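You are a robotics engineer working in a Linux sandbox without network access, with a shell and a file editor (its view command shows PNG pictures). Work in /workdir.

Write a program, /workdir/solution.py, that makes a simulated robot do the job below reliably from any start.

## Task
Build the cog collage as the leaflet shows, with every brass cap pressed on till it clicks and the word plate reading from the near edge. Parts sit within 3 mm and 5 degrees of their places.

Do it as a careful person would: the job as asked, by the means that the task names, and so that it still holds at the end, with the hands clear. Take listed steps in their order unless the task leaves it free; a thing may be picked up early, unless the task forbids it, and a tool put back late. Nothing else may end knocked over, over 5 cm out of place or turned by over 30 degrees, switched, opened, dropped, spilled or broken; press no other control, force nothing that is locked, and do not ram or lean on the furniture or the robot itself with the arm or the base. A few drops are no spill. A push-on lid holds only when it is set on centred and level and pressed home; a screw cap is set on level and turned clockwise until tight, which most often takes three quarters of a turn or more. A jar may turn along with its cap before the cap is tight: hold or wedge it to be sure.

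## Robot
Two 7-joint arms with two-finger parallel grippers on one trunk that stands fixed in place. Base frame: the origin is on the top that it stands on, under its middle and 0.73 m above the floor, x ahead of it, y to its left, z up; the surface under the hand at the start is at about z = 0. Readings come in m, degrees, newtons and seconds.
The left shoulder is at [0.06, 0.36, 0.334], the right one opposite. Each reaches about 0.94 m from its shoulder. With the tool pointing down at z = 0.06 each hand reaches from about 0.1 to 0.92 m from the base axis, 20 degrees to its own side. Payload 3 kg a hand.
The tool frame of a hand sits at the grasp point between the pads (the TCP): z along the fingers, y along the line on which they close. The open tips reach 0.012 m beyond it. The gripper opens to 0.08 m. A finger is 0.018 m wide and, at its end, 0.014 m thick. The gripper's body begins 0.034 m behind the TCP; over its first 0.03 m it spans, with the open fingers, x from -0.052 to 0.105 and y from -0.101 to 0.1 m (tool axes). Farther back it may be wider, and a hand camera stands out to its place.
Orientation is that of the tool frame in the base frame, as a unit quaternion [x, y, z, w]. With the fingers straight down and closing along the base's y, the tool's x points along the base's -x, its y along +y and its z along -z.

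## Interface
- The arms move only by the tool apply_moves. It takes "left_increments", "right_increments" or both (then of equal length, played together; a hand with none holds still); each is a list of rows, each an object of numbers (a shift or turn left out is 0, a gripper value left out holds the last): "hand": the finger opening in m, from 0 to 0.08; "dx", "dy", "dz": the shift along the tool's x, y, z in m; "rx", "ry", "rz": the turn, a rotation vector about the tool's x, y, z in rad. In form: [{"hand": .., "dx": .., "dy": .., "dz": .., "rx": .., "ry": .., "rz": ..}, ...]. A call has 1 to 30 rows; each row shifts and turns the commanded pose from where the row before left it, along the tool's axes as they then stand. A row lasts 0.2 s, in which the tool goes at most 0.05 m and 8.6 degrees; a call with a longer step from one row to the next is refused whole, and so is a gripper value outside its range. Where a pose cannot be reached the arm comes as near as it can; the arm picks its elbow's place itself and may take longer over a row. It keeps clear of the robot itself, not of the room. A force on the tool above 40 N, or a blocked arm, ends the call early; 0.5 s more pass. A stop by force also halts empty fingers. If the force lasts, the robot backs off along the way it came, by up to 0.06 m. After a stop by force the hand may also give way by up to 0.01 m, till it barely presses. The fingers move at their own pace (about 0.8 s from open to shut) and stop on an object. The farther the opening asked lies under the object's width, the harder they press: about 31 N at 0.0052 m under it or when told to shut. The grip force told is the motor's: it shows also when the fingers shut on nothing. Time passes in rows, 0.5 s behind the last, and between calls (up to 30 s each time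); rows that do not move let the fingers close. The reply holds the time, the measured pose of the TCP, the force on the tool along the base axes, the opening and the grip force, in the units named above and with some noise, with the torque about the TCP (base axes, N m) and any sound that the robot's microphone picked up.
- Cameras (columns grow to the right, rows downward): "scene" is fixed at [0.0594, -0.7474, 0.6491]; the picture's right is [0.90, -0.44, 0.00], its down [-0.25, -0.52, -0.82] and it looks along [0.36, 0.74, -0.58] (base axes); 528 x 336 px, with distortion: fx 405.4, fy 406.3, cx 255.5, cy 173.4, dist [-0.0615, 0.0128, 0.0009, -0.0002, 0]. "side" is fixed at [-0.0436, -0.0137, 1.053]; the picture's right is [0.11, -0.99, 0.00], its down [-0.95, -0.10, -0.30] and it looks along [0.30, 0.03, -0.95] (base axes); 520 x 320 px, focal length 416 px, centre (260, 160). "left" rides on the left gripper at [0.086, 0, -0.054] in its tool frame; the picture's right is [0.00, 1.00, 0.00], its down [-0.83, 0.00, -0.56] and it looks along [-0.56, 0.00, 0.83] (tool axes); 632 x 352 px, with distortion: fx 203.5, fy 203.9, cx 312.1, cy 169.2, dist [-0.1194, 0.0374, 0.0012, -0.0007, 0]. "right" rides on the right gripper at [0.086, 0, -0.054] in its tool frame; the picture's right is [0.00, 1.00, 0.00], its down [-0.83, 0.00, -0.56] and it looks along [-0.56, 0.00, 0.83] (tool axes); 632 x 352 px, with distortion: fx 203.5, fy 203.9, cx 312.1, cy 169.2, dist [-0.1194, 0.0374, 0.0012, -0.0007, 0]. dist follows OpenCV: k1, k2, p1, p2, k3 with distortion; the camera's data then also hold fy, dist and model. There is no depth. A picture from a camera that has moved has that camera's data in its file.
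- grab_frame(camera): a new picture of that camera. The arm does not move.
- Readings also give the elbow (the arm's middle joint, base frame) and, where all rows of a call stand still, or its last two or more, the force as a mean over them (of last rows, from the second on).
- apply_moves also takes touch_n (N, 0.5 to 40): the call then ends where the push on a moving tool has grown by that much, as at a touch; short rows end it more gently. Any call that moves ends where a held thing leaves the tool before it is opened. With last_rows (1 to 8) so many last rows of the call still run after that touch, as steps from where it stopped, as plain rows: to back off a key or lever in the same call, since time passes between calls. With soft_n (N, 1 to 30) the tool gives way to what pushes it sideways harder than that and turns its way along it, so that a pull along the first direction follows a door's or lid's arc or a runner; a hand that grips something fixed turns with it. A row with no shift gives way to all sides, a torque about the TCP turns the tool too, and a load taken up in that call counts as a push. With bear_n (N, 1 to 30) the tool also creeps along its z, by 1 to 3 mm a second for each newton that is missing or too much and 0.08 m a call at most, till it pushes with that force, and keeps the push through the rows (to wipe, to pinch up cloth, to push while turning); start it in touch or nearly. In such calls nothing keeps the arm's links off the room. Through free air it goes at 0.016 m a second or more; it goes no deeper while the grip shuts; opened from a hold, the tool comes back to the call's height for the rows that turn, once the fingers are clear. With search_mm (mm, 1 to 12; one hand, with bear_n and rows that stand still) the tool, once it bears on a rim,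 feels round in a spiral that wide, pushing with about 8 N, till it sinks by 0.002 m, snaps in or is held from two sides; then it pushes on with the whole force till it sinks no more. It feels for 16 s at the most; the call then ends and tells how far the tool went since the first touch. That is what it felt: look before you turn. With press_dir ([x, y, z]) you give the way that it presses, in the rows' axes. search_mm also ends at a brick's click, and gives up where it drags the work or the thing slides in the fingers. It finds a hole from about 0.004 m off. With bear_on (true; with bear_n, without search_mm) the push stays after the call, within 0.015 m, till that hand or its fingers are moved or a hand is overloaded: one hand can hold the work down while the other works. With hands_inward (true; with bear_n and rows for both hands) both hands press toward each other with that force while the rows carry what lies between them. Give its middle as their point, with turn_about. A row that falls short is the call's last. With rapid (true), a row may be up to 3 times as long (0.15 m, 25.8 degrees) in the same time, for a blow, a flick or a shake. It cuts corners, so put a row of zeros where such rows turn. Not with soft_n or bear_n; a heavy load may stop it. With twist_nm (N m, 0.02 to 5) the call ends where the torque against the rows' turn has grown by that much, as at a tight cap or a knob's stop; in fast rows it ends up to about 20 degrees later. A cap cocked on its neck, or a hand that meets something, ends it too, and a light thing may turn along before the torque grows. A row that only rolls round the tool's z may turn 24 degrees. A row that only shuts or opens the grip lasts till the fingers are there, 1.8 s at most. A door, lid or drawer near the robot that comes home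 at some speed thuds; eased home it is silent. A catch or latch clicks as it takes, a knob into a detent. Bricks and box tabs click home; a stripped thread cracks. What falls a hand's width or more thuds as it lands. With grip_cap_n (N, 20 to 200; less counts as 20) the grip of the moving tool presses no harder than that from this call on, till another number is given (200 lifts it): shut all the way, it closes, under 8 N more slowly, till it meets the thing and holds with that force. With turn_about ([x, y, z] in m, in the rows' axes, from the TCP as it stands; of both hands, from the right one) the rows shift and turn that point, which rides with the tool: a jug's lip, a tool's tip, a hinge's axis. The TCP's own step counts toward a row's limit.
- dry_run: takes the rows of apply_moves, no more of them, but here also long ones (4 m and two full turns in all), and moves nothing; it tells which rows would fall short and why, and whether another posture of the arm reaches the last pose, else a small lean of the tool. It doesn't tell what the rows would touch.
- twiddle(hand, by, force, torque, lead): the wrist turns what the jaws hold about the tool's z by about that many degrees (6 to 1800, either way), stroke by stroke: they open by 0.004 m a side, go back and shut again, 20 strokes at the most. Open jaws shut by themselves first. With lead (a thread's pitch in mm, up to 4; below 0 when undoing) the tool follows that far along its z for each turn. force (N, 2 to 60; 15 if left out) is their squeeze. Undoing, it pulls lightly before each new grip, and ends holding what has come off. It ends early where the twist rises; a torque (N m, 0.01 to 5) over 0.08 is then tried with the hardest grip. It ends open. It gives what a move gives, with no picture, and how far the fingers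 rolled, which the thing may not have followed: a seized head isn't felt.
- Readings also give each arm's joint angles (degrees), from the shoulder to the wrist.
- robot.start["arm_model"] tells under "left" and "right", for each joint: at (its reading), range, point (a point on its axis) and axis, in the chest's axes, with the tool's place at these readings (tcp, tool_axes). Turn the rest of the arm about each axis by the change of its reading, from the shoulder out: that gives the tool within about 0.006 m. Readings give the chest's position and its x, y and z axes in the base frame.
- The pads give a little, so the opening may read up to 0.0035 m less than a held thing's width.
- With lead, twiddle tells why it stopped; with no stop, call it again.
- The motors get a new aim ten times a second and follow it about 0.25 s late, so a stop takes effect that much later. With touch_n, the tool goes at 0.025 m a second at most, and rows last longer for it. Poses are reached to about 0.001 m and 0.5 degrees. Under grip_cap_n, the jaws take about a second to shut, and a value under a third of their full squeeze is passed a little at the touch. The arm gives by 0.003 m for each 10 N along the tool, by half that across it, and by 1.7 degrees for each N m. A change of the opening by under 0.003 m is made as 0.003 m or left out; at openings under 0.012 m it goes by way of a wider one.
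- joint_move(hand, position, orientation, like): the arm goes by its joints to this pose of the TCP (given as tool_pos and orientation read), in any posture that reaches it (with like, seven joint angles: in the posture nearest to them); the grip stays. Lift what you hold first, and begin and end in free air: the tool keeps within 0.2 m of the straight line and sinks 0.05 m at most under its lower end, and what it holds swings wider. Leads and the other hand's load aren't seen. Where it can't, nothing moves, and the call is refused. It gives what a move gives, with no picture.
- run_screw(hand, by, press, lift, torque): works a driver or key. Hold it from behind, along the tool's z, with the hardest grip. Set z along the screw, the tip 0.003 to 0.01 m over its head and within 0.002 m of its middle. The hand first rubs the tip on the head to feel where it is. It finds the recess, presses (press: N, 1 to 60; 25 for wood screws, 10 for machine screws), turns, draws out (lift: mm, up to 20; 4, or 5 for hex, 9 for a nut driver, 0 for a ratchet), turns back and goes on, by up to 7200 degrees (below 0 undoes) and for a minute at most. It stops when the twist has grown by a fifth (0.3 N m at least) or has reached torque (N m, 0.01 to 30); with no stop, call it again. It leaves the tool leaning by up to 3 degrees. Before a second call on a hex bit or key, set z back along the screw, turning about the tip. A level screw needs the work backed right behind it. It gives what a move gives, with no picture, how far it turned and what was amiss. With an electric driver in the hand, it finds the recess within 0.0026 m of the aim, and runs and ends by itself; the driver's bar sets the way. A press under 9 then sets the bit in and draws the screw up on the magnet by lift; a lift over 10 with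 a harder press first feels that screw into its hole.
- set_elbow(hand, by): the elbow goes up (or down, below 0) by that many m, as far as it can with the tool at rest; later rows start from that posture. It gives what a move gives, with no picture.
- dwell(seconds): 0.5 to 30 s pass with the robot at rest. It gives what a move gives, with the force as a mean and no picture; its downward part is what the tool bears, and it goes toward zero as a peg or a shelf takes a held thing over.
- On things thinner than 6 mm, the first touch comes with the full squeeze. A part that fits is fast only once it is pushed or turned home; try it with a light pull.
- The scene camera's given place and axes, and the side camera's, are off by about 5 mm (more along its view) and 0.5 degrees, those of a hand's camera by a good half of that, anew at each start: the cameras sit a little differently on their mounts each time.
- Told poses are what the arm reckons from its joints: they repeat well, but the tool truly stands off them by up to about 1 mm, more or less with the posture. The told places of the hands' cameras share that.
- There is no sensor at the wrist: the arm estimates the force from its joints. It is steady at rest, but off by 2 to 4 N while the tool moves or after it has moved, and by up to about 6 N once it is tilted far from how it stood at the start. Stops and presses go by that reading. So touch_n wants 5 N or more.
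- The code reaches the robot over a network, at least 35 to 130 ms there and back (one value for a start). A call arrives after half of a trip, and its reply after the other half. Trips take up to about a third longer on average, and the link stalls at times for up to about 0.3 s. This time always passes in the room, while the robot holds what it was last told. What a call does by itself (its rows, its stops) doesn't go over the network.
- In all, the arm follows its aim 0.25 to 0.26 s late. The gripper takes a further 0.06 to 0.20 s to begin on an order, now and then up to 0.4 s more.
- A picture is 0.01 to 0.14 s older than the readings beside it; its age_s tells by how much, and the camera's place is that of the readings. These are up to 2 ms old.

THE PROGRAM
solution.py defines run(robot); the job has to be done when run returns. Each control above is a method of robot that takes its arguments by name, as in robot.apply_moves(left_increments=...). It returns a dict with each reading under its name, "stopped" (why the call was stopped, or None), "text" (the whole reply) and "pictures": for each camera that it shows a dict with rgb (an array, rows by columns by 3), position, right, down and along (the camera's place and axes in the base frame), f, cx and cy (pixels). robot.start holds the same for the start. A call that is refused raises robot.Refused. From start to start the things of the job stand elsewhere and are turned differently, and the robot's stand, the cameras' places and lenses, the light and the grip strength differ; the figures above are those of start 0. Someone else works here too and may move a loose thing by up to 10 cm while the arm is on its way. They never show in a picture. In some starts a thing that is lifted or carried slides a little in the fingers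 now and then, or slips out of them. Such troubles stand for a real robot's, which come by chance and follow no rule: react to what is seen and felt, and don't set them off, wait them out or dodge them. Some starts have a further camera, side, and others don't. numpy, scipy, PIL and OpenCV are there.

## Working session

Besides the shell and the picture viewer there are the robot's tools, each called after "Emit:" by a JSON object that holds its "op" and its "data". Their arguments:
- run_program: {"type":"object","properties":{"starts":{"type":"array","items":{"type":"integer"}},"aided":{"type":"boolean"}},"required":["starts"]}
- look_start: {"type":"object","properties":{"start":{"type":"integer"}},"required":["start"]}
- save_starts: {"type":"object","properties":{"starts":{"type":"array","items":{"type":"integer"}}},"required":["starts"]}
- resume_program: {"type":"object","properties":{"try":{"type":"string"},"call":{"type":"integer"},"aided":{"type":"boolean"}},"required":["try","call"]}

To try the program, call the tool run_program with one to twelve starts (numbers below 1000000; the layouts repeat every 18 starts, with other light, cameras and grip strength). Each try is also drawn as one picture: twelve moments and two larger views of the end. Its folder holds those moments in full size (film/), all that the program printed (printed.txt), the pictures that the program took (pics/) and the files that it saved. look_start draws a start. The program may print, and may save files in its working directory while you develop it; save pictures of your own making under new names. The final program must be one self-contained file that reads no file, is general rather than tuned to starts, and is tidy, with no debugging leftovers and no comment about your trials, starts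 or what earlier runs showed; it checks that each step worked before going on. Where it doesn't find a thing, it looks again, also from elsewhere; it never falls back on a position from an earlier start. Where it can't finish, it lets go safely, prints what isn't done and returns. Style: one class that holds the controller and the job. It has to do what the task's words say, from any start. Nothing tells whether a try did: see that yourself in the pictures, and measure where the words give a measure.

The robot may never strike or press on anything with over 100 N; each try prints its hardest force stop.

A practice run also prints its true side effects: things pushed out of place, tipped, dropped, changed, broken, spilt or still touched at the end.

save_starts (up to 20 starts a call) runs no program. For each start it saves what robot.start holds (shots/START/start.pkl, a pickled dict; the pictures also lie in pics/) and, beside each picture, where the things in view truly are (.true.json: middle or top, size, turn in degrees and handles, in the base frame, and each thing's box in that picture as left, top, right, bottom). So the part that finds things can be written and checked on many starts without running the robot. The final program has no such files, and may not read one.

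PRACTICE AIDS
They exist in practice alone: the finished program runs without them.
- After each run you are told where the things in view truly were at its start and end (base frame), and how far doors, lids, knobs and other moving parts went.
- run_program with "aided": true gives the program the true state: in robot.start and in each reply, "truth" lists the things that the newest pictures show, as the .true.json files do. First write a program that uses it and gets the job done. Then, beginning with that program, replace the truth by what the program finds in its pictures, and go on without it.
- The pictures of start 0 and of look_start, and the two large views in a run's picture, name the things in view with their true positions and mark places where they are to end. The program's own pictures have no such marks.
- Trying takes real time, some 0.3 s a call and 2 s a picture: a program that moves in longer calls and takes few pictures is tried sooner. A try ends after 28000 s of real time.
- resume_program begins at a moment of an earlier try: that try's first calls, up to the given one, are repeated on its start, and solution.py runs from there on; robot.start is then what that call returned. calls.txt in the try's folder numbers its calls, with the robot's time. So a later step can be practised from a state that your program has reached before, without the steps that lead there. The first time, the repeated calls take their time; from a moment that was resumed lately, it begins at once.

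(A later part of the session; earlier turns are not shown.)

```bash
cd /workdir && cat src/e_see.py
```

```text
    # ---------------------------------------------------------------- the board and the mat

    def photo(self):
        """A picture by the working hand, with the gripper blanked out."""
        hand = self.hand
        picture = self.robot.grab_frame(camera=hand)["pictures"][hand]
        axes = np.stack([picture[axis] for axis in ("right", "down", "along")], 1)
        axes = Rotation.from_matrix(axes).as_matrix() @ CAMERA[:3, :3].T
        tool = pose(self.state[hand + "_tool_pos"], axes)
        view = Record(
            hand=hand, told=tool @ CAMERA, camera=tool @ CAMERA @ self.mount[hand],
            colour=np.log(picture["rgb"].astype(np.float32) + 8), bare=None, before=None,
            lens=np.float32([picture["f"], picture.get("fy", picture["f"]), picture["cx"], picture["cy"],
                             *picture.get("dist", np.zeros(5))]))
        hidden = np.zeros(view.colour.shape[:2], np.uint8)
        hidden[-50:] = 1
        for side in (1, -1):
            finger = (FINGER[FINGER[:, 2] > -30 * MM] + [0, self.opening() / 2, 0]) * [1, side, 1]
            pixels = np.int32(np.stack(project(view, carry(tool, finger)), 1))
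            cv2.fillConvexPoly(hidden, cv2.convexHull(pixels), 1)
        margin = 5 if hand in self.board else 21
        view.colour[cv2.dilate(hidden, np.ones((margin, margin))) > 0] = np.nan
        if self.mat is not None:
            self.balance(view)
        return view

    def balance(self, view):
        """Makes a view's colours relative to the mat's grey."""
        spots = grid(*[np.arange(low + 0.01, high - 0.01, 0.008) for low, high in self.mat.T])
        beside = (np.abs(spots[..., :2]) > BOARD_SIZE[:2] / 2 + 0.03).any(-1)
        colours = sample(view, carry(self.frame, spots - UP * BOARD_SIZE[2]))[beside]
        if np.isfinite(colours[:, 0]).sum() > 40 or view.hand not in self.grey:
            self.grey[view.hand] = np.nan_to_num(np.nanmedian(colours, 0), nan=np.nanmedian(view.colour))
        view.colour -= self.grey[view.hand]

    def find_board(self, views):
        """The pose of the large warm-coloured oblong, or None."""
        points = grid(np.arange(0.1, 0.65, 2 * MM), np.arange(-0.5, 0.5, 2 * MM), 0.02)
        warmth = [sample(view, points) @ [1, 0, -1] for view in views]
        warmth = blend([image - np.nanpercentile(image, 25) for image in warmth], steepness(views, points))
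        warm = cv2.morphologyEx(np.uint8(blur(warmth, 1.5) > 0.2), cv2.MORPH_OPEN, np.ones((9, 9)))
        count, labels = cv2.connectedComponents(warm)
        for label in range(1, count):
            (x, y), size, angle = cv2.minAreaRect(points[labels == label][:, :2].astype(np.float32))
            if np.allclose(sorted(size), BOARD_SIZE[:2] + 0.015, atol=0.035):
                return pose([x, y, 0.02], turn("z", wrap(angle + 90 * (size[0] > size[1]), 180)))
        return None

    def calibrate(self, views, board):
        """Finds how the camera sits on the hand, and the board's height, from the board's print."""
        step = 0.5 * MM
        xs, ys = [np.arange(4 * MM - size / 2, size / 2 - 4 * MM, step) for size in BOARD_SIZE[:2]]
        spots = grid(np.arange(20, len(ys) - 20, 18), np.arange(20, len(xs) - 20, 18))
        spots = spots[..., :2].reshape(-1, 2).astype(np.float32)
        guess = np.r_[np.zeros(6), board[2, 3]]

        def mount(values):
            return pose(values[:3], Rotation.from_rotvec(values[3:6]).as_matrix())

        def scatter(values, sights, good):
            cameras = [view.told @ mount(values) for view in views]
            hits = np.array([on_level(camera[:3, 3], carry(camera, sight), values[6])
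                             for camera, sight in zip(cameras, sights)])[..., :2]
            middle = (hits * good[..., None]).sum(0) / np.maximum(good.sum(0), 1)[:, None]
            height = np.mean([camera[2, 3] - values[6] for camera in cameras])
            return (hits - middle)[good].ravel() / height / 0.002

        for repeat in range(3):
            sheets = [sample(view, carry(board, grid(xs, ys)))[..., 1:].mean(-1) for view in views]
            sheets = [np.where(np.isfinite(sheet), blur(sheet, 1.5) - blur(sheet, 10), 0) for sheet in sheets]
            sheets = [np.uint8(np.clip(128 + 300 * sheet, 0, 255)) for sheet in sheets]
            pattern = np.uint8(np.median(sheets, 0)) if repeat else sheets[0]
            sights, good = [], []
            for view, sheet in zip(views, sheets):
                found = cv2.calcOpticalFlowPyrLK(pattern, sheet, spots, None, winSize=(25, 25), maxLevel=2)[0]
                good.append([np.corrcoef(cv2.getRectSubPix(pattern, (25, 25), a.tolist()).ravel(),
                                         cv2.getRectSubPix(sheet, (25, 25), b.tolist()).ravel())[0, 1] > 0.9
                             for a, b in zip(spots, np.clip(found, 0, spots.max(0) + 15))])
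                points = np.c_[xs[0] + found[:, 1] * step, ys[0] + found[:, 0] * step, 0 * found[:, 0]]
                sights.append(carry(np.linalg.inv(view.camera) @ board, points))
            good = np.array(good) & (np.sum(good, 0) >= 3)
            if good.sum() < 100:
                return None
            guess = least_squares(scatter, guess, loss="soft_l1", x_scale=MM, args=(sights, good)).x
            board = pose([*board[:2, 3], guess[6]], board[:3, :3])
            self.mount[self.hand] = mount(guess)
            for view in views:
                view.camera = view.told @ mount(guess)
        return board

    def find_posts(self, views, board):
        """The board's exact pose, from what stands out of its print; None if the posts are not seen."""
        step = 0.5 * MM
        xs, ys = [np.arange(-size / 2 - 0.015, size / 2 + 0.015, step) for size in BOARD_SIZE[:2]]
        points = carry(board, grid(xs, ys))
        sheets = np.array([sample(view, points) for view in views])
        for _ in range(2):
            bare = median(sheets)
            sheets = np.array([sheet - lighting(sheet - bare) for sheet in sheets])
        bare = median(sheets)
        self.bare[self.hand] = Record(colour=bare, points=points, step=step,
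                                      corner=board @ pose([xs[0], ys[0], 0], np.eye(3)))
        brass = [blur(ramp((sheet - bare) @ [0.5, 0.5, -1], 0.05, 0.4), 3.5) for sheet in sheets]
        shafts = np.array([(x, y, z) for x, y, height in POSTS.values()
                           for z in np.arange(3 * MM, height - 2 * MM, MM)])

        def moved(values):
            return board @ pose(values * [1, 1, 0], turn("z", values[..., 2]))

        def score(values, _=None):
            posts = carry(moved(values), shafts)
            return np.mean([np.nan_to_num(self.on_print(image, view, posts)).mean(-1)
                            for view, image in zip(views, brass)], 0)

        best = climb(score, [0, 0, 0], [4 * MM, 4 * MM, 1.0], 18, 400)
        return moved(best) if score(best[None])[0] > 0.25 else None

    def on_print(self, image, view, points):
        """Reads an image of the board's top where it lies behind the points."""
        bare = self.bare[view.hand]
        behind = carry(np.linalg.inv(bare.corner), on_level(view.camera[:3, 3], points, bare.corner[2, 3]))
        return read(image, behind[..., 1] / bare.step, behind[..., 0] / bare.step)

    def find_mat(self, views):
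        """The mat's limits in the board's frame: where it gives way to the warmer table."""
        limits = np.zeros((2, 2))
        for axis, (row, sign) in product((0, 1), enumerate((-1, 1))):
            outward = np.arange(BOARD_SIZE[axis] / 2 + 0.015, 0.6 if axis else 0.3, MM)
            along = np.arange(*limits[:, 0], 0.005) if axis else np.linspace(0.24, 0.38, 30) * np.resize([1, -1], 30)
            points = carry(self.frame, grid(sign * outward, along, -BOARD_SIZE[2])[..., [axis, 1 - axis, 2]])
            warmth = blend([sample(view, points) @ [1, 0, -1] for view in views], steepness(views, points))
            warmth = median(warmth.T)
            table = np.nan_to_num(np.clip(warmth - np.nanmedian(warmth[:15]), 0, 0.11) - 0.055)
            limits[row, axis] = sign * outward[np.argmin(np.cumsum(table))]
        return limits

    def ground(self, points):
        """The height of the board, the mat or the table under the points."""
        local = carry(np.linalg.inv(self.frame), points)[..., :2]
        on_mat = ((local > self.mat[0]) & (local < self.mat[1])).all(-1)
        on_board = (np.abs(local) < BOARD_SIZE[:2] / 2).all(-1)
        return np.where(on_board, self.frame[2, 3], on_mat * (self.frame[2, 3] - BOARD_SIZE[2]))

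    # ---------------------------------------------------------------- finding parts

    def appearance(self, view, points):
        """Lightness and tint of a view at the points, and whether they differ from what was there."""
        bare, colour = self.bare[view.hand], sample(view, points)
        if view.before:
            earlier = sample(view.before, on_level(view.camera[:3, 3], points, bare.corner[2, 3]))
            new = ramp(np.max(cv2.split(np.abs(colour - earlier)), 0), 0.04, 0.2)
        else:
            if view.bare is None:
                view.bare = bare.colour + lighting(sample(view, bare.points) - bare.colour)
            change = np.max(cv2.split(np.abs(colour - self.on_print(view.bare, view, points))), 0)
            new = np.nan_to_num(ramp(change, 0.08, 0.25), nan=1.0)
        red, green, blue = cv2.split(colour)
        return Record(light=(red + green + blue) / 3, tint=red - green + 1j * (blue - green), new=new, compared=bool(view.before))

    def spot_fallen(self, kind, views):
        """The rough pose of a part that is new on the board or beside it, or None."""
        step = 2 * MM
        sheet = carry(self.frame, grid(*[np.arange(-size / 2 - 0.04, size / 2 + 0.04, step) for size in BOARD_SIZE[:2]]))
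        found = []
        for points in sheet + UP * np.arange(-6, 50, 4)[:, None, None, None] * MM:
            like = np.nan_to_num(np.nanmean([likeness(kind, self.appearance(view, points)) for view in views], 0))
            for yaw in np.arange(0, 180, 10) if kind is PLATE else [0]:
                match = cv2.filter2D(np.float32(like), -1, stencil(kind, yaw, step), borderType=cv2.BORDER_CONSTANT)
                place = pose(points.reshape(-1, 3)[match.argmax()], self.frame[:3, :3] @ turn("z", yaw))
                found.append(loose_part(kind, place, match.max(), self.hand, True))
        best = max(found, key=lambda part: part.score)
        return best if best.score > 0.15 else None

    def spot_parts(self, views):
        """Rough poses of the parts that are not on their seats, largest kinds first."""
        step = 2 * MM
        xs, ys = [np.arange(low - 0.14, high + 0.14, step) for low, high in self.mat.T]
        points = carry(self.frame, grid(xs, ys))
        points[..., 2] = self.ground(points)
        local = grid(xs, ys)[..., :2]
        free = (local[..., 0] < self.mat[1, 0] + 0.005) | (np.abs(local[..., 1]) > LEAFLET_WIDTH / 2 + 0.018)
        edge = (np.abs(local) - BOARD_SIZE[:2] / 2).max(-1)
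        rim = (edge > -2 * MM) & (edge < 14 * MM)
        taken = [(POSTS[post][:2], 6 * MM) for post in POSTS]
        looks = [self.appearance(view, points + UP * 6 * MM) for view in views]
        weights = steepness(views, points)

        def in_sight(kind, view):
            """0 where a seated part of like colour covers the ground, else 1."""
            clear = np.ones(points.shape[:2], np.uint8)
            for seat in self.seats(True):
                if likeness(kind, Record(tint=seat.kind.tint or 0j, light=-(not seat.kind.tint), new=1, compared=False)) > 0.2:
                    shadow = on_level(view.camera[:3, 3], carry(self.seat_pose(seat), seat.kind.solid), self.frame[2, 3] + 6 * MM)
                    shadow = (carry(np.linalg.inv(self.frame), shadow)[:, :2] - local[0, 0]) / step + 0.5
                    cv2.fillConvexPoly(clear, cv2.convexHull(np.int32(shadow[:, ::-1])), 0)
            return cv2.erode(clear, np.ones((3, 3)))

        parts = []
        for kind in (BROWN, RED, TEAL, BLUE, GOLD, BLACK, PLATE, CAP, SHORT):
            wanted = sum(seat.kind.family == kind.family for seat in self.seats(False))
            if not wanted:
                continue
            like = blend([likeness(kind, look) * in_sight(kind, view) for look, view in zip(looks, views)], weights)
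            like = np.float32(np.nan_to_num(like) * free * ~(rim & (kind.family in ("spacer", "word plate"))))
            for middle, radius in taken:
                like[np.linalg.norm(local - middle, axis=-1) < radius] = 0
            yaws = np.arange(0, 180, 10) if kind is PLATE else [0]
            match = np.array([cv2.filter2D(like, -1, stencil(kind, yaw, step)) for yaw in yaws])
            for doubt in self.doubts:
                if doubt.kind.family == kind.family:
                    match[:, np.linalg.norm(points - doubt.pose[:3, 3], axis=-1) < 0.015 + kind.radius] *= 0.6
            for _ in range(wanted):
                which, row, column = np.unravel_index(match.argmax(), match.shape)
                if match.max() < 0.2:
                    break
                place = pose(points[row, column] + UP * kind.half, self.frame[:3, :3] @ turn("z", yaws[which]))
                parts.append(loose_part(kind, place, match.max()))
                match[:, np.linalg.norm(local - local[row, column], axis=-1) < 1.7 * kind.radius] = 0
                for offset in np.linspace(-0.036, 0.036, 7) if kind is PLATE else [0]:
                    middle = local[row, column] + offset * turn("z", yaws[which])[:2, 0]
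                    taken.append((middle, (14 * MM if kind is PLATE else kind.radius) + 5 * MM))
        return parts

    def scorer(self, kind, views, middle):
        """A function that rates poses near middle by how well their outlines fit each view."""
        step = 0.4 * MM
        ticks = np.arange(-kind.radius - 0.02, kind.radius + 0.02, step)
        normals = circle(1000, 0, 24)[:, :2]
        shares = np.array([1, 3, 5, 7])[:, None] / 8
        end_face = np.vstack([circle(1, 0, 4), circle(5.5, 0, 8)])
        crops = []
        for view in views:
            sight = middle - view.camera[:3, 3]
            across = unit(np.cross(view.camera[:3, 1], sight))
            frame = pose(view.camera[:3, 3], np.stack([across, np.cross(unit(sight), across), unit(sight)], 1))
            look = self.appearance(view, carry(frame, grid(ticks, ticks, np.linalg.norm(sight))))
            like = likeness(kind, look)
            if not kind.tint:
                like = np.maximum(like * (kind is PLATE), np.clip(-look.light / 0.6, -0.5, 2) * look.new)
            fine = (look.light + look.tint.real - look.tint.imag) if kind is PLATE else like
            crops.append((np.linalg.inv(frame), np.linalg.norm(sight), look.light,
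                          [blur(image, sigma) + 0 * image for image, sigma in ((like, 4), (fine, 2), (fine, 1))]))

        def look_up(image, flat):
            pixels = ((flat - ticks[0]) / step).reshape(len(flat), -1, 2)
            return read(image, pixels[..., 1], pixels[..., 0]).reshape(flat.shape[:-1])

        def score(poses, progress=1.0):
            stage = min(int(progress * 3.5), 2)
            band = (3 * MM, 1.6 * MM, 0.9 * MM)[stage] + kind.fringe
            total = []
            for inverse, distance, light, likes in crops:
                local = inverse @ poses

                def flatten(points):
                    points = carry(local, points)
                    return points[..., :2] * distance / points[..., 2:]

                if kind is PLATE and stage:
                    total.append(correlation(look_up(likes[stage], flatten(FACE_POINTS)), FACE))
                    continue
                flat = flatten(kind.outline)
                corners = np.take_along_axis(flat, (flat @ normals.T).argmax(1)[..., None], 1)
                sides = np.roll(corners, -1, 1) - corners
                outward = unit(sides[..., ::-1] * [1, -1] + 1e-9)[:, :, None]
                rim = corners[:, :, None] + sides[:, :, None] * shares
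                contrast = look_up(likes[stage], rim - band * outward) - look_up(likes[stage], rim + band * outward)
                weight = np.linalg.norm(sides, axis=-1)[..., None] * np.isfinite(contrast)
                length = np.linalg.norm(sides, axis=-1).sum(1) * len(shares)
                value = np.nansum(np.clip(contrast, -1, 1) * weight, (1, 2))
                value /= np.maximum(weight.sum((1, 2)), 0.5 * length)
                for end in (1, -1) if kind.holes and stage == 2 else ():
                    face = look_up(light, flatten(end_face + UP * end * kind.half))
                    hole = np.nan_to_num(ramp(np.median(face[:, 4:], 1) - face[:, :4].mean(1), 0.15, 0.9))
                    value += (0.3 * hole - 0.15 if end in kind.holes else -0.2 * hole) * ramp(-end * local[:, 2, 2], 0.2, 0.5)
                total.append(value)
            return np.array(total)
        return score

    def fit(self, kind, views, start):
        """The pose near start that fits the views best, preferring those in which a part rests."""
        score = self.scorer(kind, views, start[:3, 3])

        def refine(origin, spread, coarse=False):
            def moved(values):
                turned = Rotation.from_rotvec(values[:, 3:], degrees=True).as_matrix()
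                return pose(origin[:3, 3] + values[:, :3] * MM, turned @ origin[:3, :3])
            best = climb(lambda values, progress: score(moved(values), progress if coarse else 1.0).mean(0),
                         np.zeros(6), spread, 20 if coarse else 10)
            each = score(moved(best[None]))[:, 0]
            return Record(kind=kind, pose=moved(best[None])[0], each=each, score=each.mean())

        def best_of(places):
            return places[score(places).mean(0).argmax()]

        spin = 5 * (kind is PLATE)
        if kind.shape == "peg":
            middle = refine(pose(start[:3, 3], np.eye(3)), [4, 4, 4, 0, 0, 0], True).pose[:3, 3]
            leanings = [pose(middle, turn("ZY", np.arange(0, 360, 15), tilt)) for tilt in (45, 90, 135)]
            rests = [(pose(middle, turn("y", 90 + 90 * end)), kind.half, 0) for end in kind.holes]
            rests.append((best_of(leanings[1]), kind.radius, 8))
            free = [refine(best_of(places), [1, 1, 1, 12, 12, 12]) for places in leanings]
        else:
            free = [refine(start, [4, 4, 4, 6, 6, spin], True)]
            middle = free[0].pose[:3, 3]
            rests = [(pose(middle, tilting(free[0].pose[:3, 2], UP) @ free[0].pose[:3, :3]), kind.half, spin)]
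        resting = []
        for (place, height, spin), level in product(rests, np.unique(self.ground(middle + circle(5, 0, 8)))):
            resting.append(refine(pose([*middle[:2], level + height], place[:3, :3]), [2, 2, 0, 0, 0, spin], True))
        free.append(refine(max(resting, key=lambda found: found.score).pose, [0.7, 0.7, 0.7, 5, 5, 1]))
        for found in free:
            found.score -= 0.05
        best = max(resting + free, key=lambda found: found.score)
        best.lead = best.score - max([0] + [found.score for found in resting + free
                                            if alignment(kind, found.pose[:3, 2], best.pose[:3, 2]) < 0.8])
        if len(kind.holes) == 2 and best.pose[2, 2] < 0:
            best.pose = best.pose @ pose([0, 0, 0], turn("y", 180))
        return best

    def identify(self, part, views):
        """Fits a part to the views, telling spacers apart and finding which way it is turned."""
        kinds = (SHORT, TALL) if part.kind.family == "spacer" and not part.fallen else (part.kind,)
        starts = part.pose @ pose([0, 0, 0], turn("z", [0, 180] if part.kind is PLATE else [0]))
        found, *others = sorted((self.fit(kind, views, start) for kind in kinds for start in starts),
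                                key=lambda fit: -fit.score)
        if found.kind is PLATE:
            found.lead = found.score - others[0].score
        elif found.kind.shape == "cog":
            found.pose = found.pose @ pose([0, 0, 0], turn("z", self.spin(found, views)))
        return found

    def spin(self, part, views):
        """How far a cog is turned in its pose: spokes lie on x, teeth a third of a pitch further."""
        kind = part.kind
        angles, trial = np.arange(360), np.arange(0, 360, 0.25)
        total = 0
        for count, radius, lag in ((kind.teeth, kind.radius, 120), (kind.spokes, kind.radius / 2 + 2 * MM, 0)):
            points = carry(part.pose, circle(radius / MM, kind.floor / MM, 360))[None]
            like = np.nanmean([likeness(kind, self.appearance(view, points))[0] for view in views], 0)
            wave = np.nansum((like - np.nanmean(like)) * np.exp(1j * np.radians(count * angles)))
            total += bool(count) * np.cos(np.angle(wave) - np.radians(count * trial + lag))
        return trial[np.argmax(total)]
```

```bash
cd /workdir && cat src/f_plan.py src/g_move.py
```

```text
    # ---------------------------------------------------------------- planning

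    def map_terrain(self):
        """The height map of what is fixed: table, mat, board with its brackets and posts, leaflet."""
        x, y, _ = np.moveaxis(carry(np.linalg.inv(self.frame), MAP), -1, 0)
        beyond = np.abs([x, y]) - BOARD_SIZE[:2, None, None] / 2
        brackets = ((beyond > -0.03) & (beyond < 9 * MM)).all(0) * self.frame[2, 3]
        leaflet = np.clip((x - self.mat[1, 0] - 0.008) * LEAFLET_SLOPE, 0, LEAFLET_HEIGHT)
        self.terrain = np.float32(np.max([self.ground(MAP), brackets, leaflet * (np.abs(y) < LEAFLET_WIDTH / 2)], 0))
        self.leaflet_back = self.frame[0, 3] + self.mat[1, 0] + LEAFLET_DEPTH
        for post in POSTS.values():
            self.terrain[np.hypot(x - post[0], y - post[1]) < 3 * MM] = self.frame[2, 3] + post[2]

    def relief(self, without=None):
        """Height maps of all that stands about, with a tight, a loose and a wide margin."""
        heights = self.terrain.copy()
        bodies = [(seat.kind, self.seat_pose(seat)) for seat in self.seats(True)]
        for kind, place in bodies + [(part.kind, part.pose) for part in self.loose if part is not without]:
            points = carry(place, kind.solid)
            np.maximum.at(heights, cells(points), points[:, 2])
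        wide = np.maximum(cv2.dilate(heights, np.ones((31, 31))) + 0.012, 0.045)
        heights[MAP[..., 0] > self.leaflet_back] = 1.0
        for shoulder in SHOULDER.values():
            for radius, height in ((75, 0.14), (60, 0.5)):
                cv2.circle(heights, [int(index) for index in cells(shoulder)[::-1]], radius, height, -1)
        tight, loose = [cv2.dilate(heights, cv2.getStructuringElement(cv2.MORPH_ELLIPSE, (size, size))) for size in (4, 11)]
        return Record(tight=tight + 0.5 * MM, loose=loose + 0.5 * MM, wide=wide)

    def polar(self, places):
        """Tool poses as the flange's reach and bearing from the shoulder, height, twist, pitch and roll."""
        x, y, _ = (places[:, :3, 3] - FLANGE * places[:, :3, 2] - SHOULDER[self.hand]).T
        bearing = np.degrees(np.arctan2(y, x))
        spin, pitch, roll = Rotation.from_matrix(DOWN @ places[:, :3, :3]).as_euler("ZYX", degrees=True).T
        twist = wrap(45 * SIDE[self.hand] - spin - bearing)
        return np.stack([np.hypot(x, y), bearing, places[:, 2, 3], twist, pitch, roll], 1)

    def from_polar(self, values):
        reach, bearing, height, twist, pitch, roll = values.T
        axes = orient(twist + bearing - 45 * SIDE[self.hand], pitch, roll)
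        position = SHOULDER[self.hand] + turn("z", bearing)[..., 0] * reach[:, None] + FLANGE * axes[..., 2]
        return pose(np.c_[position[:, :2], height], axes)

    def extension(self, places):
        """How far the wrist is from the shoulder at these tool poses."""
        along = places[..., :3, 2]
        flange = places[..., :3, 3] - FLANGE * along - SHOULDER[self.hand]
        outward = unit(flange - along * (flange * along).sum(-1, keepdims=True))
        return np.linalg.norm(flange - 0.088 * outward, axis=-1)

    def eased(self, places):
        """The tool poses, moved away from the shoulder where the arm would have to fold too tightly."""
        outward = unit((places[..., :3, 3] - FLANGE * places[..., :3, 2] - SHOULDER[self.hand]) * [1, 1, 0])
        for _ in range(3):
            places = shifted(places, outward * np.maximum(0.225 - self.extension(places), 0)[..., None])
        return places

    def strain(self, places):
        """A cost for how near the arm comes to its limits at and just above each pose; infinite beyond."""
        wrist = self.extension(np.array([places, shifted(places, UP * LIFT)]))
        near, far, twist = wrist.min(0), wrist.max(0), np.abs(self.polar(places)[:, 3])
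        cost = 12 * ramp(near, 0.275, 0.215) ** 2 + 3 * ramp(far, 0.66, 0.715) + 2 * ramp(twist, 100, 155)
        return np.where((near > 0.215) & (far < 0.715) & (twist < 155), cost, np.inf)

    def route(self, start, goal, points, relief):
        """Tool poses that rise from start, swing round the shoulder over everything and sink to goal."""
        corners = self.polar(np.array([start, start, goal, goal]))
        if np.abs(corners[0] - corners[3])[[1, 3, 4, 5]].max() > 10:
            corners[1:3, 0] = np.maximum(corners[1:3, 0], 0.33)
        legs = [corners[:1]]
        for first, last in zip(corners, corners[1:]):
            reach, bearing, height, twist, pitch, roll = last - first
            count = max(np.hypot(reach, height) / 0.03, abs(bearing) / 3.5, np.linalg.norm([twist + bearing, pitch, roll]) / 7.5)
            legs.append(np.linspace(first, last, int(np.ceil(count)) + 1)[1:])
        path = self.from_polar(np.vstack(legs))
        heights = path[:, 2, 3] + np.maximum([overlap(relief.wide, place, points) for place in path], 0)
        heights = np.max([heights, np.r_[heights[1:], 0], np.r_[0, heights[:-1]]], 0)
        path[:, 2, 3] = np.minimum(np.maximum.accumulate(heights), np.maximum.accumulate(heights[::-1])[::-1])
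        return [*self.eased(path[[0, *range(len(path))]]), goal]

    def reachable(self, stations, points, relief):
        """Asks the robot whether the arm can go to these tool poses one after the other."""
        path = []
        for start, goal in zip([self.aim[self.hand], *stations], stations):
            route = self.route(start, goal, points, relief)
            path += [route[index] for index in np.linspace(0, len(route) - 1, 30 // len(stations)).round().astype(int)]
        try:
            return "every row is in reach" in self.robot.dry_run(**{self.hand + "_increments": self.rows(path)})["text"]
        except self.robot.Refused:
            return False

    def choose(self, options, cost, openings, relief, limit=np.inf):
        """The cheapest option, a series of tool poses, that is clear of everything and in reach; or None."""
        strain = self.strain(options.reshape(-1, 4, 4)).reshape(len(options), -1)
        cost = np.where(strain[:, 0] < limit, cost + strain.sum(1), np.inf)
        for failed in self.failed:
            cost += 5 * (np.abs(options - failed).max((2, 3)).min(1) < 0.2) * (np.abs(options - failed)[..., 3].max(2).min(1) < 0.015)
        twists = np.c_[np.full(len(options), self.polar(self.aim[self.hand][None])[0, 3]),
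                       self.polar(options.reshape(-1, 4, 4))[:, 3].reshape(len(options), -1)]
        cost = np.add.outer([0, 2.5], cost + np.abs(np.diff(twists)).sum(1) / 200)
        bodies = [hand_points(opening) for opening in openings]
        refused, known = [], {}

        def clear(margin, station, place):
            key = margin, station, place.round(4).tobytes()
            if key not in known:
                known[key] = overlap((relief.loose, relief.tight)[margin], place, bodies[station]) < 0
            return known[key]

        for index in np.argsort(cost, None)[:np.isfinite(cost).sum()]:
            margin, which = divmod(index, len(options))
            option = options[which]
            if not all(clear(margin, *station) for station in enumerate(option)):
                continue
            if any(np.abs(option - other).max() < 0.2 for other in refused):
                continue
            if self.reachable(option, bodies[0], relief):
                return option
            refused.append(option)
            if len(refused) == 25:
                break
        return None

    def grasps(self, part):
        """Tool poses that take hold of a part, and a cost for each."""
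        kind, axes = part.kind, part.pose[:3, :3]
        yaws, shifts, floor = np.arange(0, 360, 15), [0], kind.floor
        if kind is PLATE:
            yaws, shifts = [0, 180], np.arange(-30, 31, 10) * MM
        elif kind.shape == "peg":
            floor, shifts = (kind.solid @ axes[2]).min(), (0, -4.5 * MM, 4.5 * MM)
            axes = turn("z", np.degrees(np.arctan2(axes[1, 2], axes[0, 2])))
        yaw, pitch, shift, gap = np.array(list(product(yaws, PITCHES, shifts, np.array([2, 3.5, 5.2, 7]) * MM))).T
        tool = orient(yaw, pitch)
        height = floor + gap - 5 * MM * tool[:, 2, 2] + 9 * MM * np.abs(tool[:, 2, 0])
        bite = turn("z", yaw)[..., 0] * shift[:, None] + UP * height[:, None]
        places = pose(part.pose[:3, 3], axes) @ pose(bite - 7 * MM * tool[..., 2], tool)
        askew = np.abs(np.abs(places[:, :3, 1] @ part.pose[:3, 2]) - 0.5) < 0.4
        cost = np.abs(pitch) / 6 + np.abs(shift) / (0.03 if kind is PLATE else 0.001) + gap / 0.003
        return places, cost + 12 * askew + 12 * (gap > 6 * MM)

    def plan_fitting(self, part, seat, relief):
        """Tool poses to take a part and to leave it on its seat, or None."""
        kind = part.kind
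        picks, cost = self.grasps(part)
        count = {"peg": 24, "plate": 1}.get(kind.shape) or np.gcd(kind.teeth, kind.spokes)
        ends = self.seat_pose(seat) @ pose([0, 0, 0], turn("z", np.arange(count) * 360 / count))
        puts = ends[:, None] @ np.linalg.inv(part.pose) @ picks
        options = np.stack([np.broadcast_to(picks, puts.shape), puts], 2)
        upright = (puts[..., 2, 2] < -np.cos(np.radians(21))) & (np.abs(puts[..., 2, 1]) < 0.05)
        if not upright.any():
            return None
        cost = cost + np.degrees(np.arccos(np.clip(-puts[..., 2, 2], -1, 1))) / 10
        return self.choose(options[upright], cost[upright], (kind.width + 8 * MM, kind.width + 5 * MM), relief, 6)

    def free_spot(self, near, relief):
        """A place on the mat with room all round, well within the working hand's reach."""
        level = self.frame[2, 3] - BOARD_SIZE[2]
        room = cv2.distanceTransform(np.uint8(np.abs(relief.tight - level) < 2 * MM), cv2.DIST_L2, 5) * MM
        reach = np.linalg.norm((MAP - SHOULDER[self.hand])[..., :2], axis=-1)
        behind = np.maximum(MAP[..., 0] - self.leaflet_back + LEAFLET_DEPTH + 0.11, 0)
        worth = np.minimum(room, 0.07) - 0.3 * np.maximum(np.abs(reach - 0.4) - 0.07, 0) - 0.15 * behind
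        worth -= 0.03 * np.linalg.norm(MAP - near, axis=-1)
        return MAP.reshape(-1, 3)[worth.argmax()] + UP * level

    def plan_shifting(self, part, relief):
        """Tool poses to take a part and to set it down in the open, as nearly upright as can be; or None."""
        kind = part.kind
        picks, cost = self.grasps(part)
        body, cost = hand_points(kind.width + 8 * MM), cost + self.strain(picks)
        usable = [index for index in np.argsort(cost)[:np.isfinite(cost).sum()]
                  if overlap(relief.tight, picks[index], body) < 0][:800]
        if not usable:
            return None
        picks, cost = picks[usable], cost[usable]
        spot = self.free_spot(part.pose[:3, 3], relief)
        yaw, pitch, fall = np.array(list(product(np.arange(0, 360, 30), PITCHES, (0.5 * MM, 3 * MM)))).T
        held = np.linalg.inv(picks) @ part.pose
        ends = pose([0, 0, 0], orient(yaw, pitch))[:, None] @ held
        lowest = (ends[..., 2, :3] @ (kind.outline if kind.holes else -UP[None] * kind.half).T).min(-1)
        ends[..., :3, 3] = spot + UP * (fall[:, None] - lowest)[..., None]
        tilt = np.degrees(np.arccos(np.clip(alignment(kind, ends[..., :3, 2], UP), -1, 1)))
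        options = np.stack([np.broadcast_to(picks, ends.shape), ends @ np.linalg.inv(held)], 2)
        useful = tilt < (tilt.min() + 75 if kind.holes else 1)
        cost = cost + tilt / 2 + fall[:, None] / 0.002 + (kind is PLATE) * 4 * ends[..., :3, 0] @ self.frame[:3, 1]
        return self.choose(options[useful], cost[useful], (kind.width + 8 * MM, kind.width + 5 * MM), relief)

    def plan_pushing(self, part, relief):
        """Tool poses that push a part to where the fingers have room, and take it there; or None."""
        kind, middle = part.kind, part.pose[:3, 3]
        if part.pose[2, 2] < 0.99:
            return None
        picks, pick_cost = self.grasps(part)
        plain = (picks[:, 2, 2] < -0.99) & (pick_cost < 1.7)
        picks, pick_cost = picks[plain], pick_cost[plain]
        facing = np.degrees(np.arctan2(part.pose[1, 1], part.pose[0, 1]))
        options, cost = [], []
        for heading, way in product(facing + np.arange(0, 360, 180 if kind is PLATE else 30), np.arange(8, 65, 4) * MM):
            ahead = turn("z", heading)[:, 0]
            if abs(overlap(relief.tight, shifted(part.pose, ahead * way), kind.solid)) > 3 * MM:
                continue
            for flip, pitch in product((0, 180), PITCHES):
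                tool = orient(heading + flip, pitch)
                tips = FINGER[FINGER[:, 2] > 0] @ tool.T
                touch = middle + ahead * ((kind.solid @ part.pose[:3, :3].T @ ahead).min() - (tips @ ahead).max())
                touch[2] = middle[2] - kind.half + 2 * MM - tips[:, 2].min()
                push = pose([touch - ahead * 3 * MM, touch + ahead * way], tool)
                options += [[*push, pick] for pick in shifted(picks, ahead * way)]
                cost += list(pick_cost + abs(pitch) / 10 + way / 0.05)
        if not options:
            return None
        return self.choose(np.array(options), np.array(cost), (kind.radius, kind.radius, kind.width + 8 * MM), relief)

    # ---------------------------------------------------------------- moving

    def rows(self, path):
        """The steps from the commanded pose along a path."""
        steps = np.linalg.inv([self.aim[self.hand], *path[:-1]]) @ path
        values = np.c_[steps[:, :3, 3], Rotation.from_matrix(steps[:, :3, :3]).as_rotvec()]
        return [dict(zip(("dx", "dy", "dz", "rx", "ry", "rz"), row)) for row in values.tolist()]

    def command(self, rows, **options):
        """Plays rows on the working hand; True if nothing stopped them."""
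        self.state = self.robot.apply_moves(**{self.hand + "_increments": rows}, **options)
        self.snapped |= "snap" in self.state["text"].partition("heard:")[2]
        return not self.state["stopped"]

    def follow(self, path, stride=0.045, **options):
        """Moves the tool through the poses; True if nothing stopped it."""
        fine = []
        for start, goal in zip([self.aim[self.hand], *path], path):
            fine += list(between(start, goal, stride, 8.4))
        for first in range(0, len(fine), 30):
            stretch = fine[first:first + 30]
            arrived = self.command(self.rows(stretch), **options)
            self.aim[self.hand] = tool = self.tool(self.hand)
            if not arrived:
                return False
            if np.abs(tool - stretch[-1])[:3, 3].max() < 1.5 * MM and np.abs(tool - stretch[-1]).max() < 0.02:
                self.aim[self.hand] = between(tool, stretch[-1], count=2)[0]
        return True

    def settle(self, goal, tolerance=0.7 * MM):
        """Corrects what is left of the way to goal; True if the tool is about there."""
        for _ in range(3):
            if np.abs(self.tool(self.hand) - goal)[:3, 3].max() < tolerance:
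                break
            if not self.follow([goal], 0.025):
                return False
        return np.abs(self.tool(self.hand) - goal)[:3, 3].max() < 2 * tolerance + MM

    def travel(self, goal, relief=None):
        """Takes the tool over everything to goal; True if it got there."""
        points = hand_points(self.opening())
        if self.held:
            points = np.vstack([points, carry(self.held.pose, self.held.kind.solid[::7])])
        path = self.route(self.aim[self.hand], goal, points, relief or self.relief())
        return self.follow(path[:-1]) and self.settle(path[-2], 2 * MM) and self.settle(goal, 2 * MM)

    def grip(self, opening):
        self.command([{"hand": float(min(opening, 0.08))}])

    def bear(self, force, **options):
        """Presses straight down, at rest."""
        self.command([{"dz": 0.0}] * 5, bear_n=force, press_dir=(-self.tool(self.hand)[2, :3]).tolist(), **options)
        self.aim[self.hand] = self.tool(self.hand)

    def contorted(self):
        return abs(self.state[self.hand + "_joint angles"][2]) > 55

    def park(self):
        """Takes the working hand out to its own side, clear of the work, with the elbow up."""
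        hand, side = self.hand, SIDE[self.hand]
        rest = pose([0.4, 0.62 * side, 0.32], orient(35 * side))
        self.travel(rest)
        if self.contorted() and self.tool(hand)[2, 3] > 0.25:
            with suppress(self.robot.Refused):
                self.state = self.robot.joint_move(
                    hand=hand, position=rest[:3, 3].tolist(), like=[35 * side, 10, 0, 130, 0, 40, 0],
                    orientation=Rotation.from_matrix(rest[:3, :3]).as_quat().tolist())
                self.aim[hand] = self.tool(hand)

    def work_with(self, hand):
        if self.hand != hand or self.contorted():
            self.park()
        self.hand = hand
```

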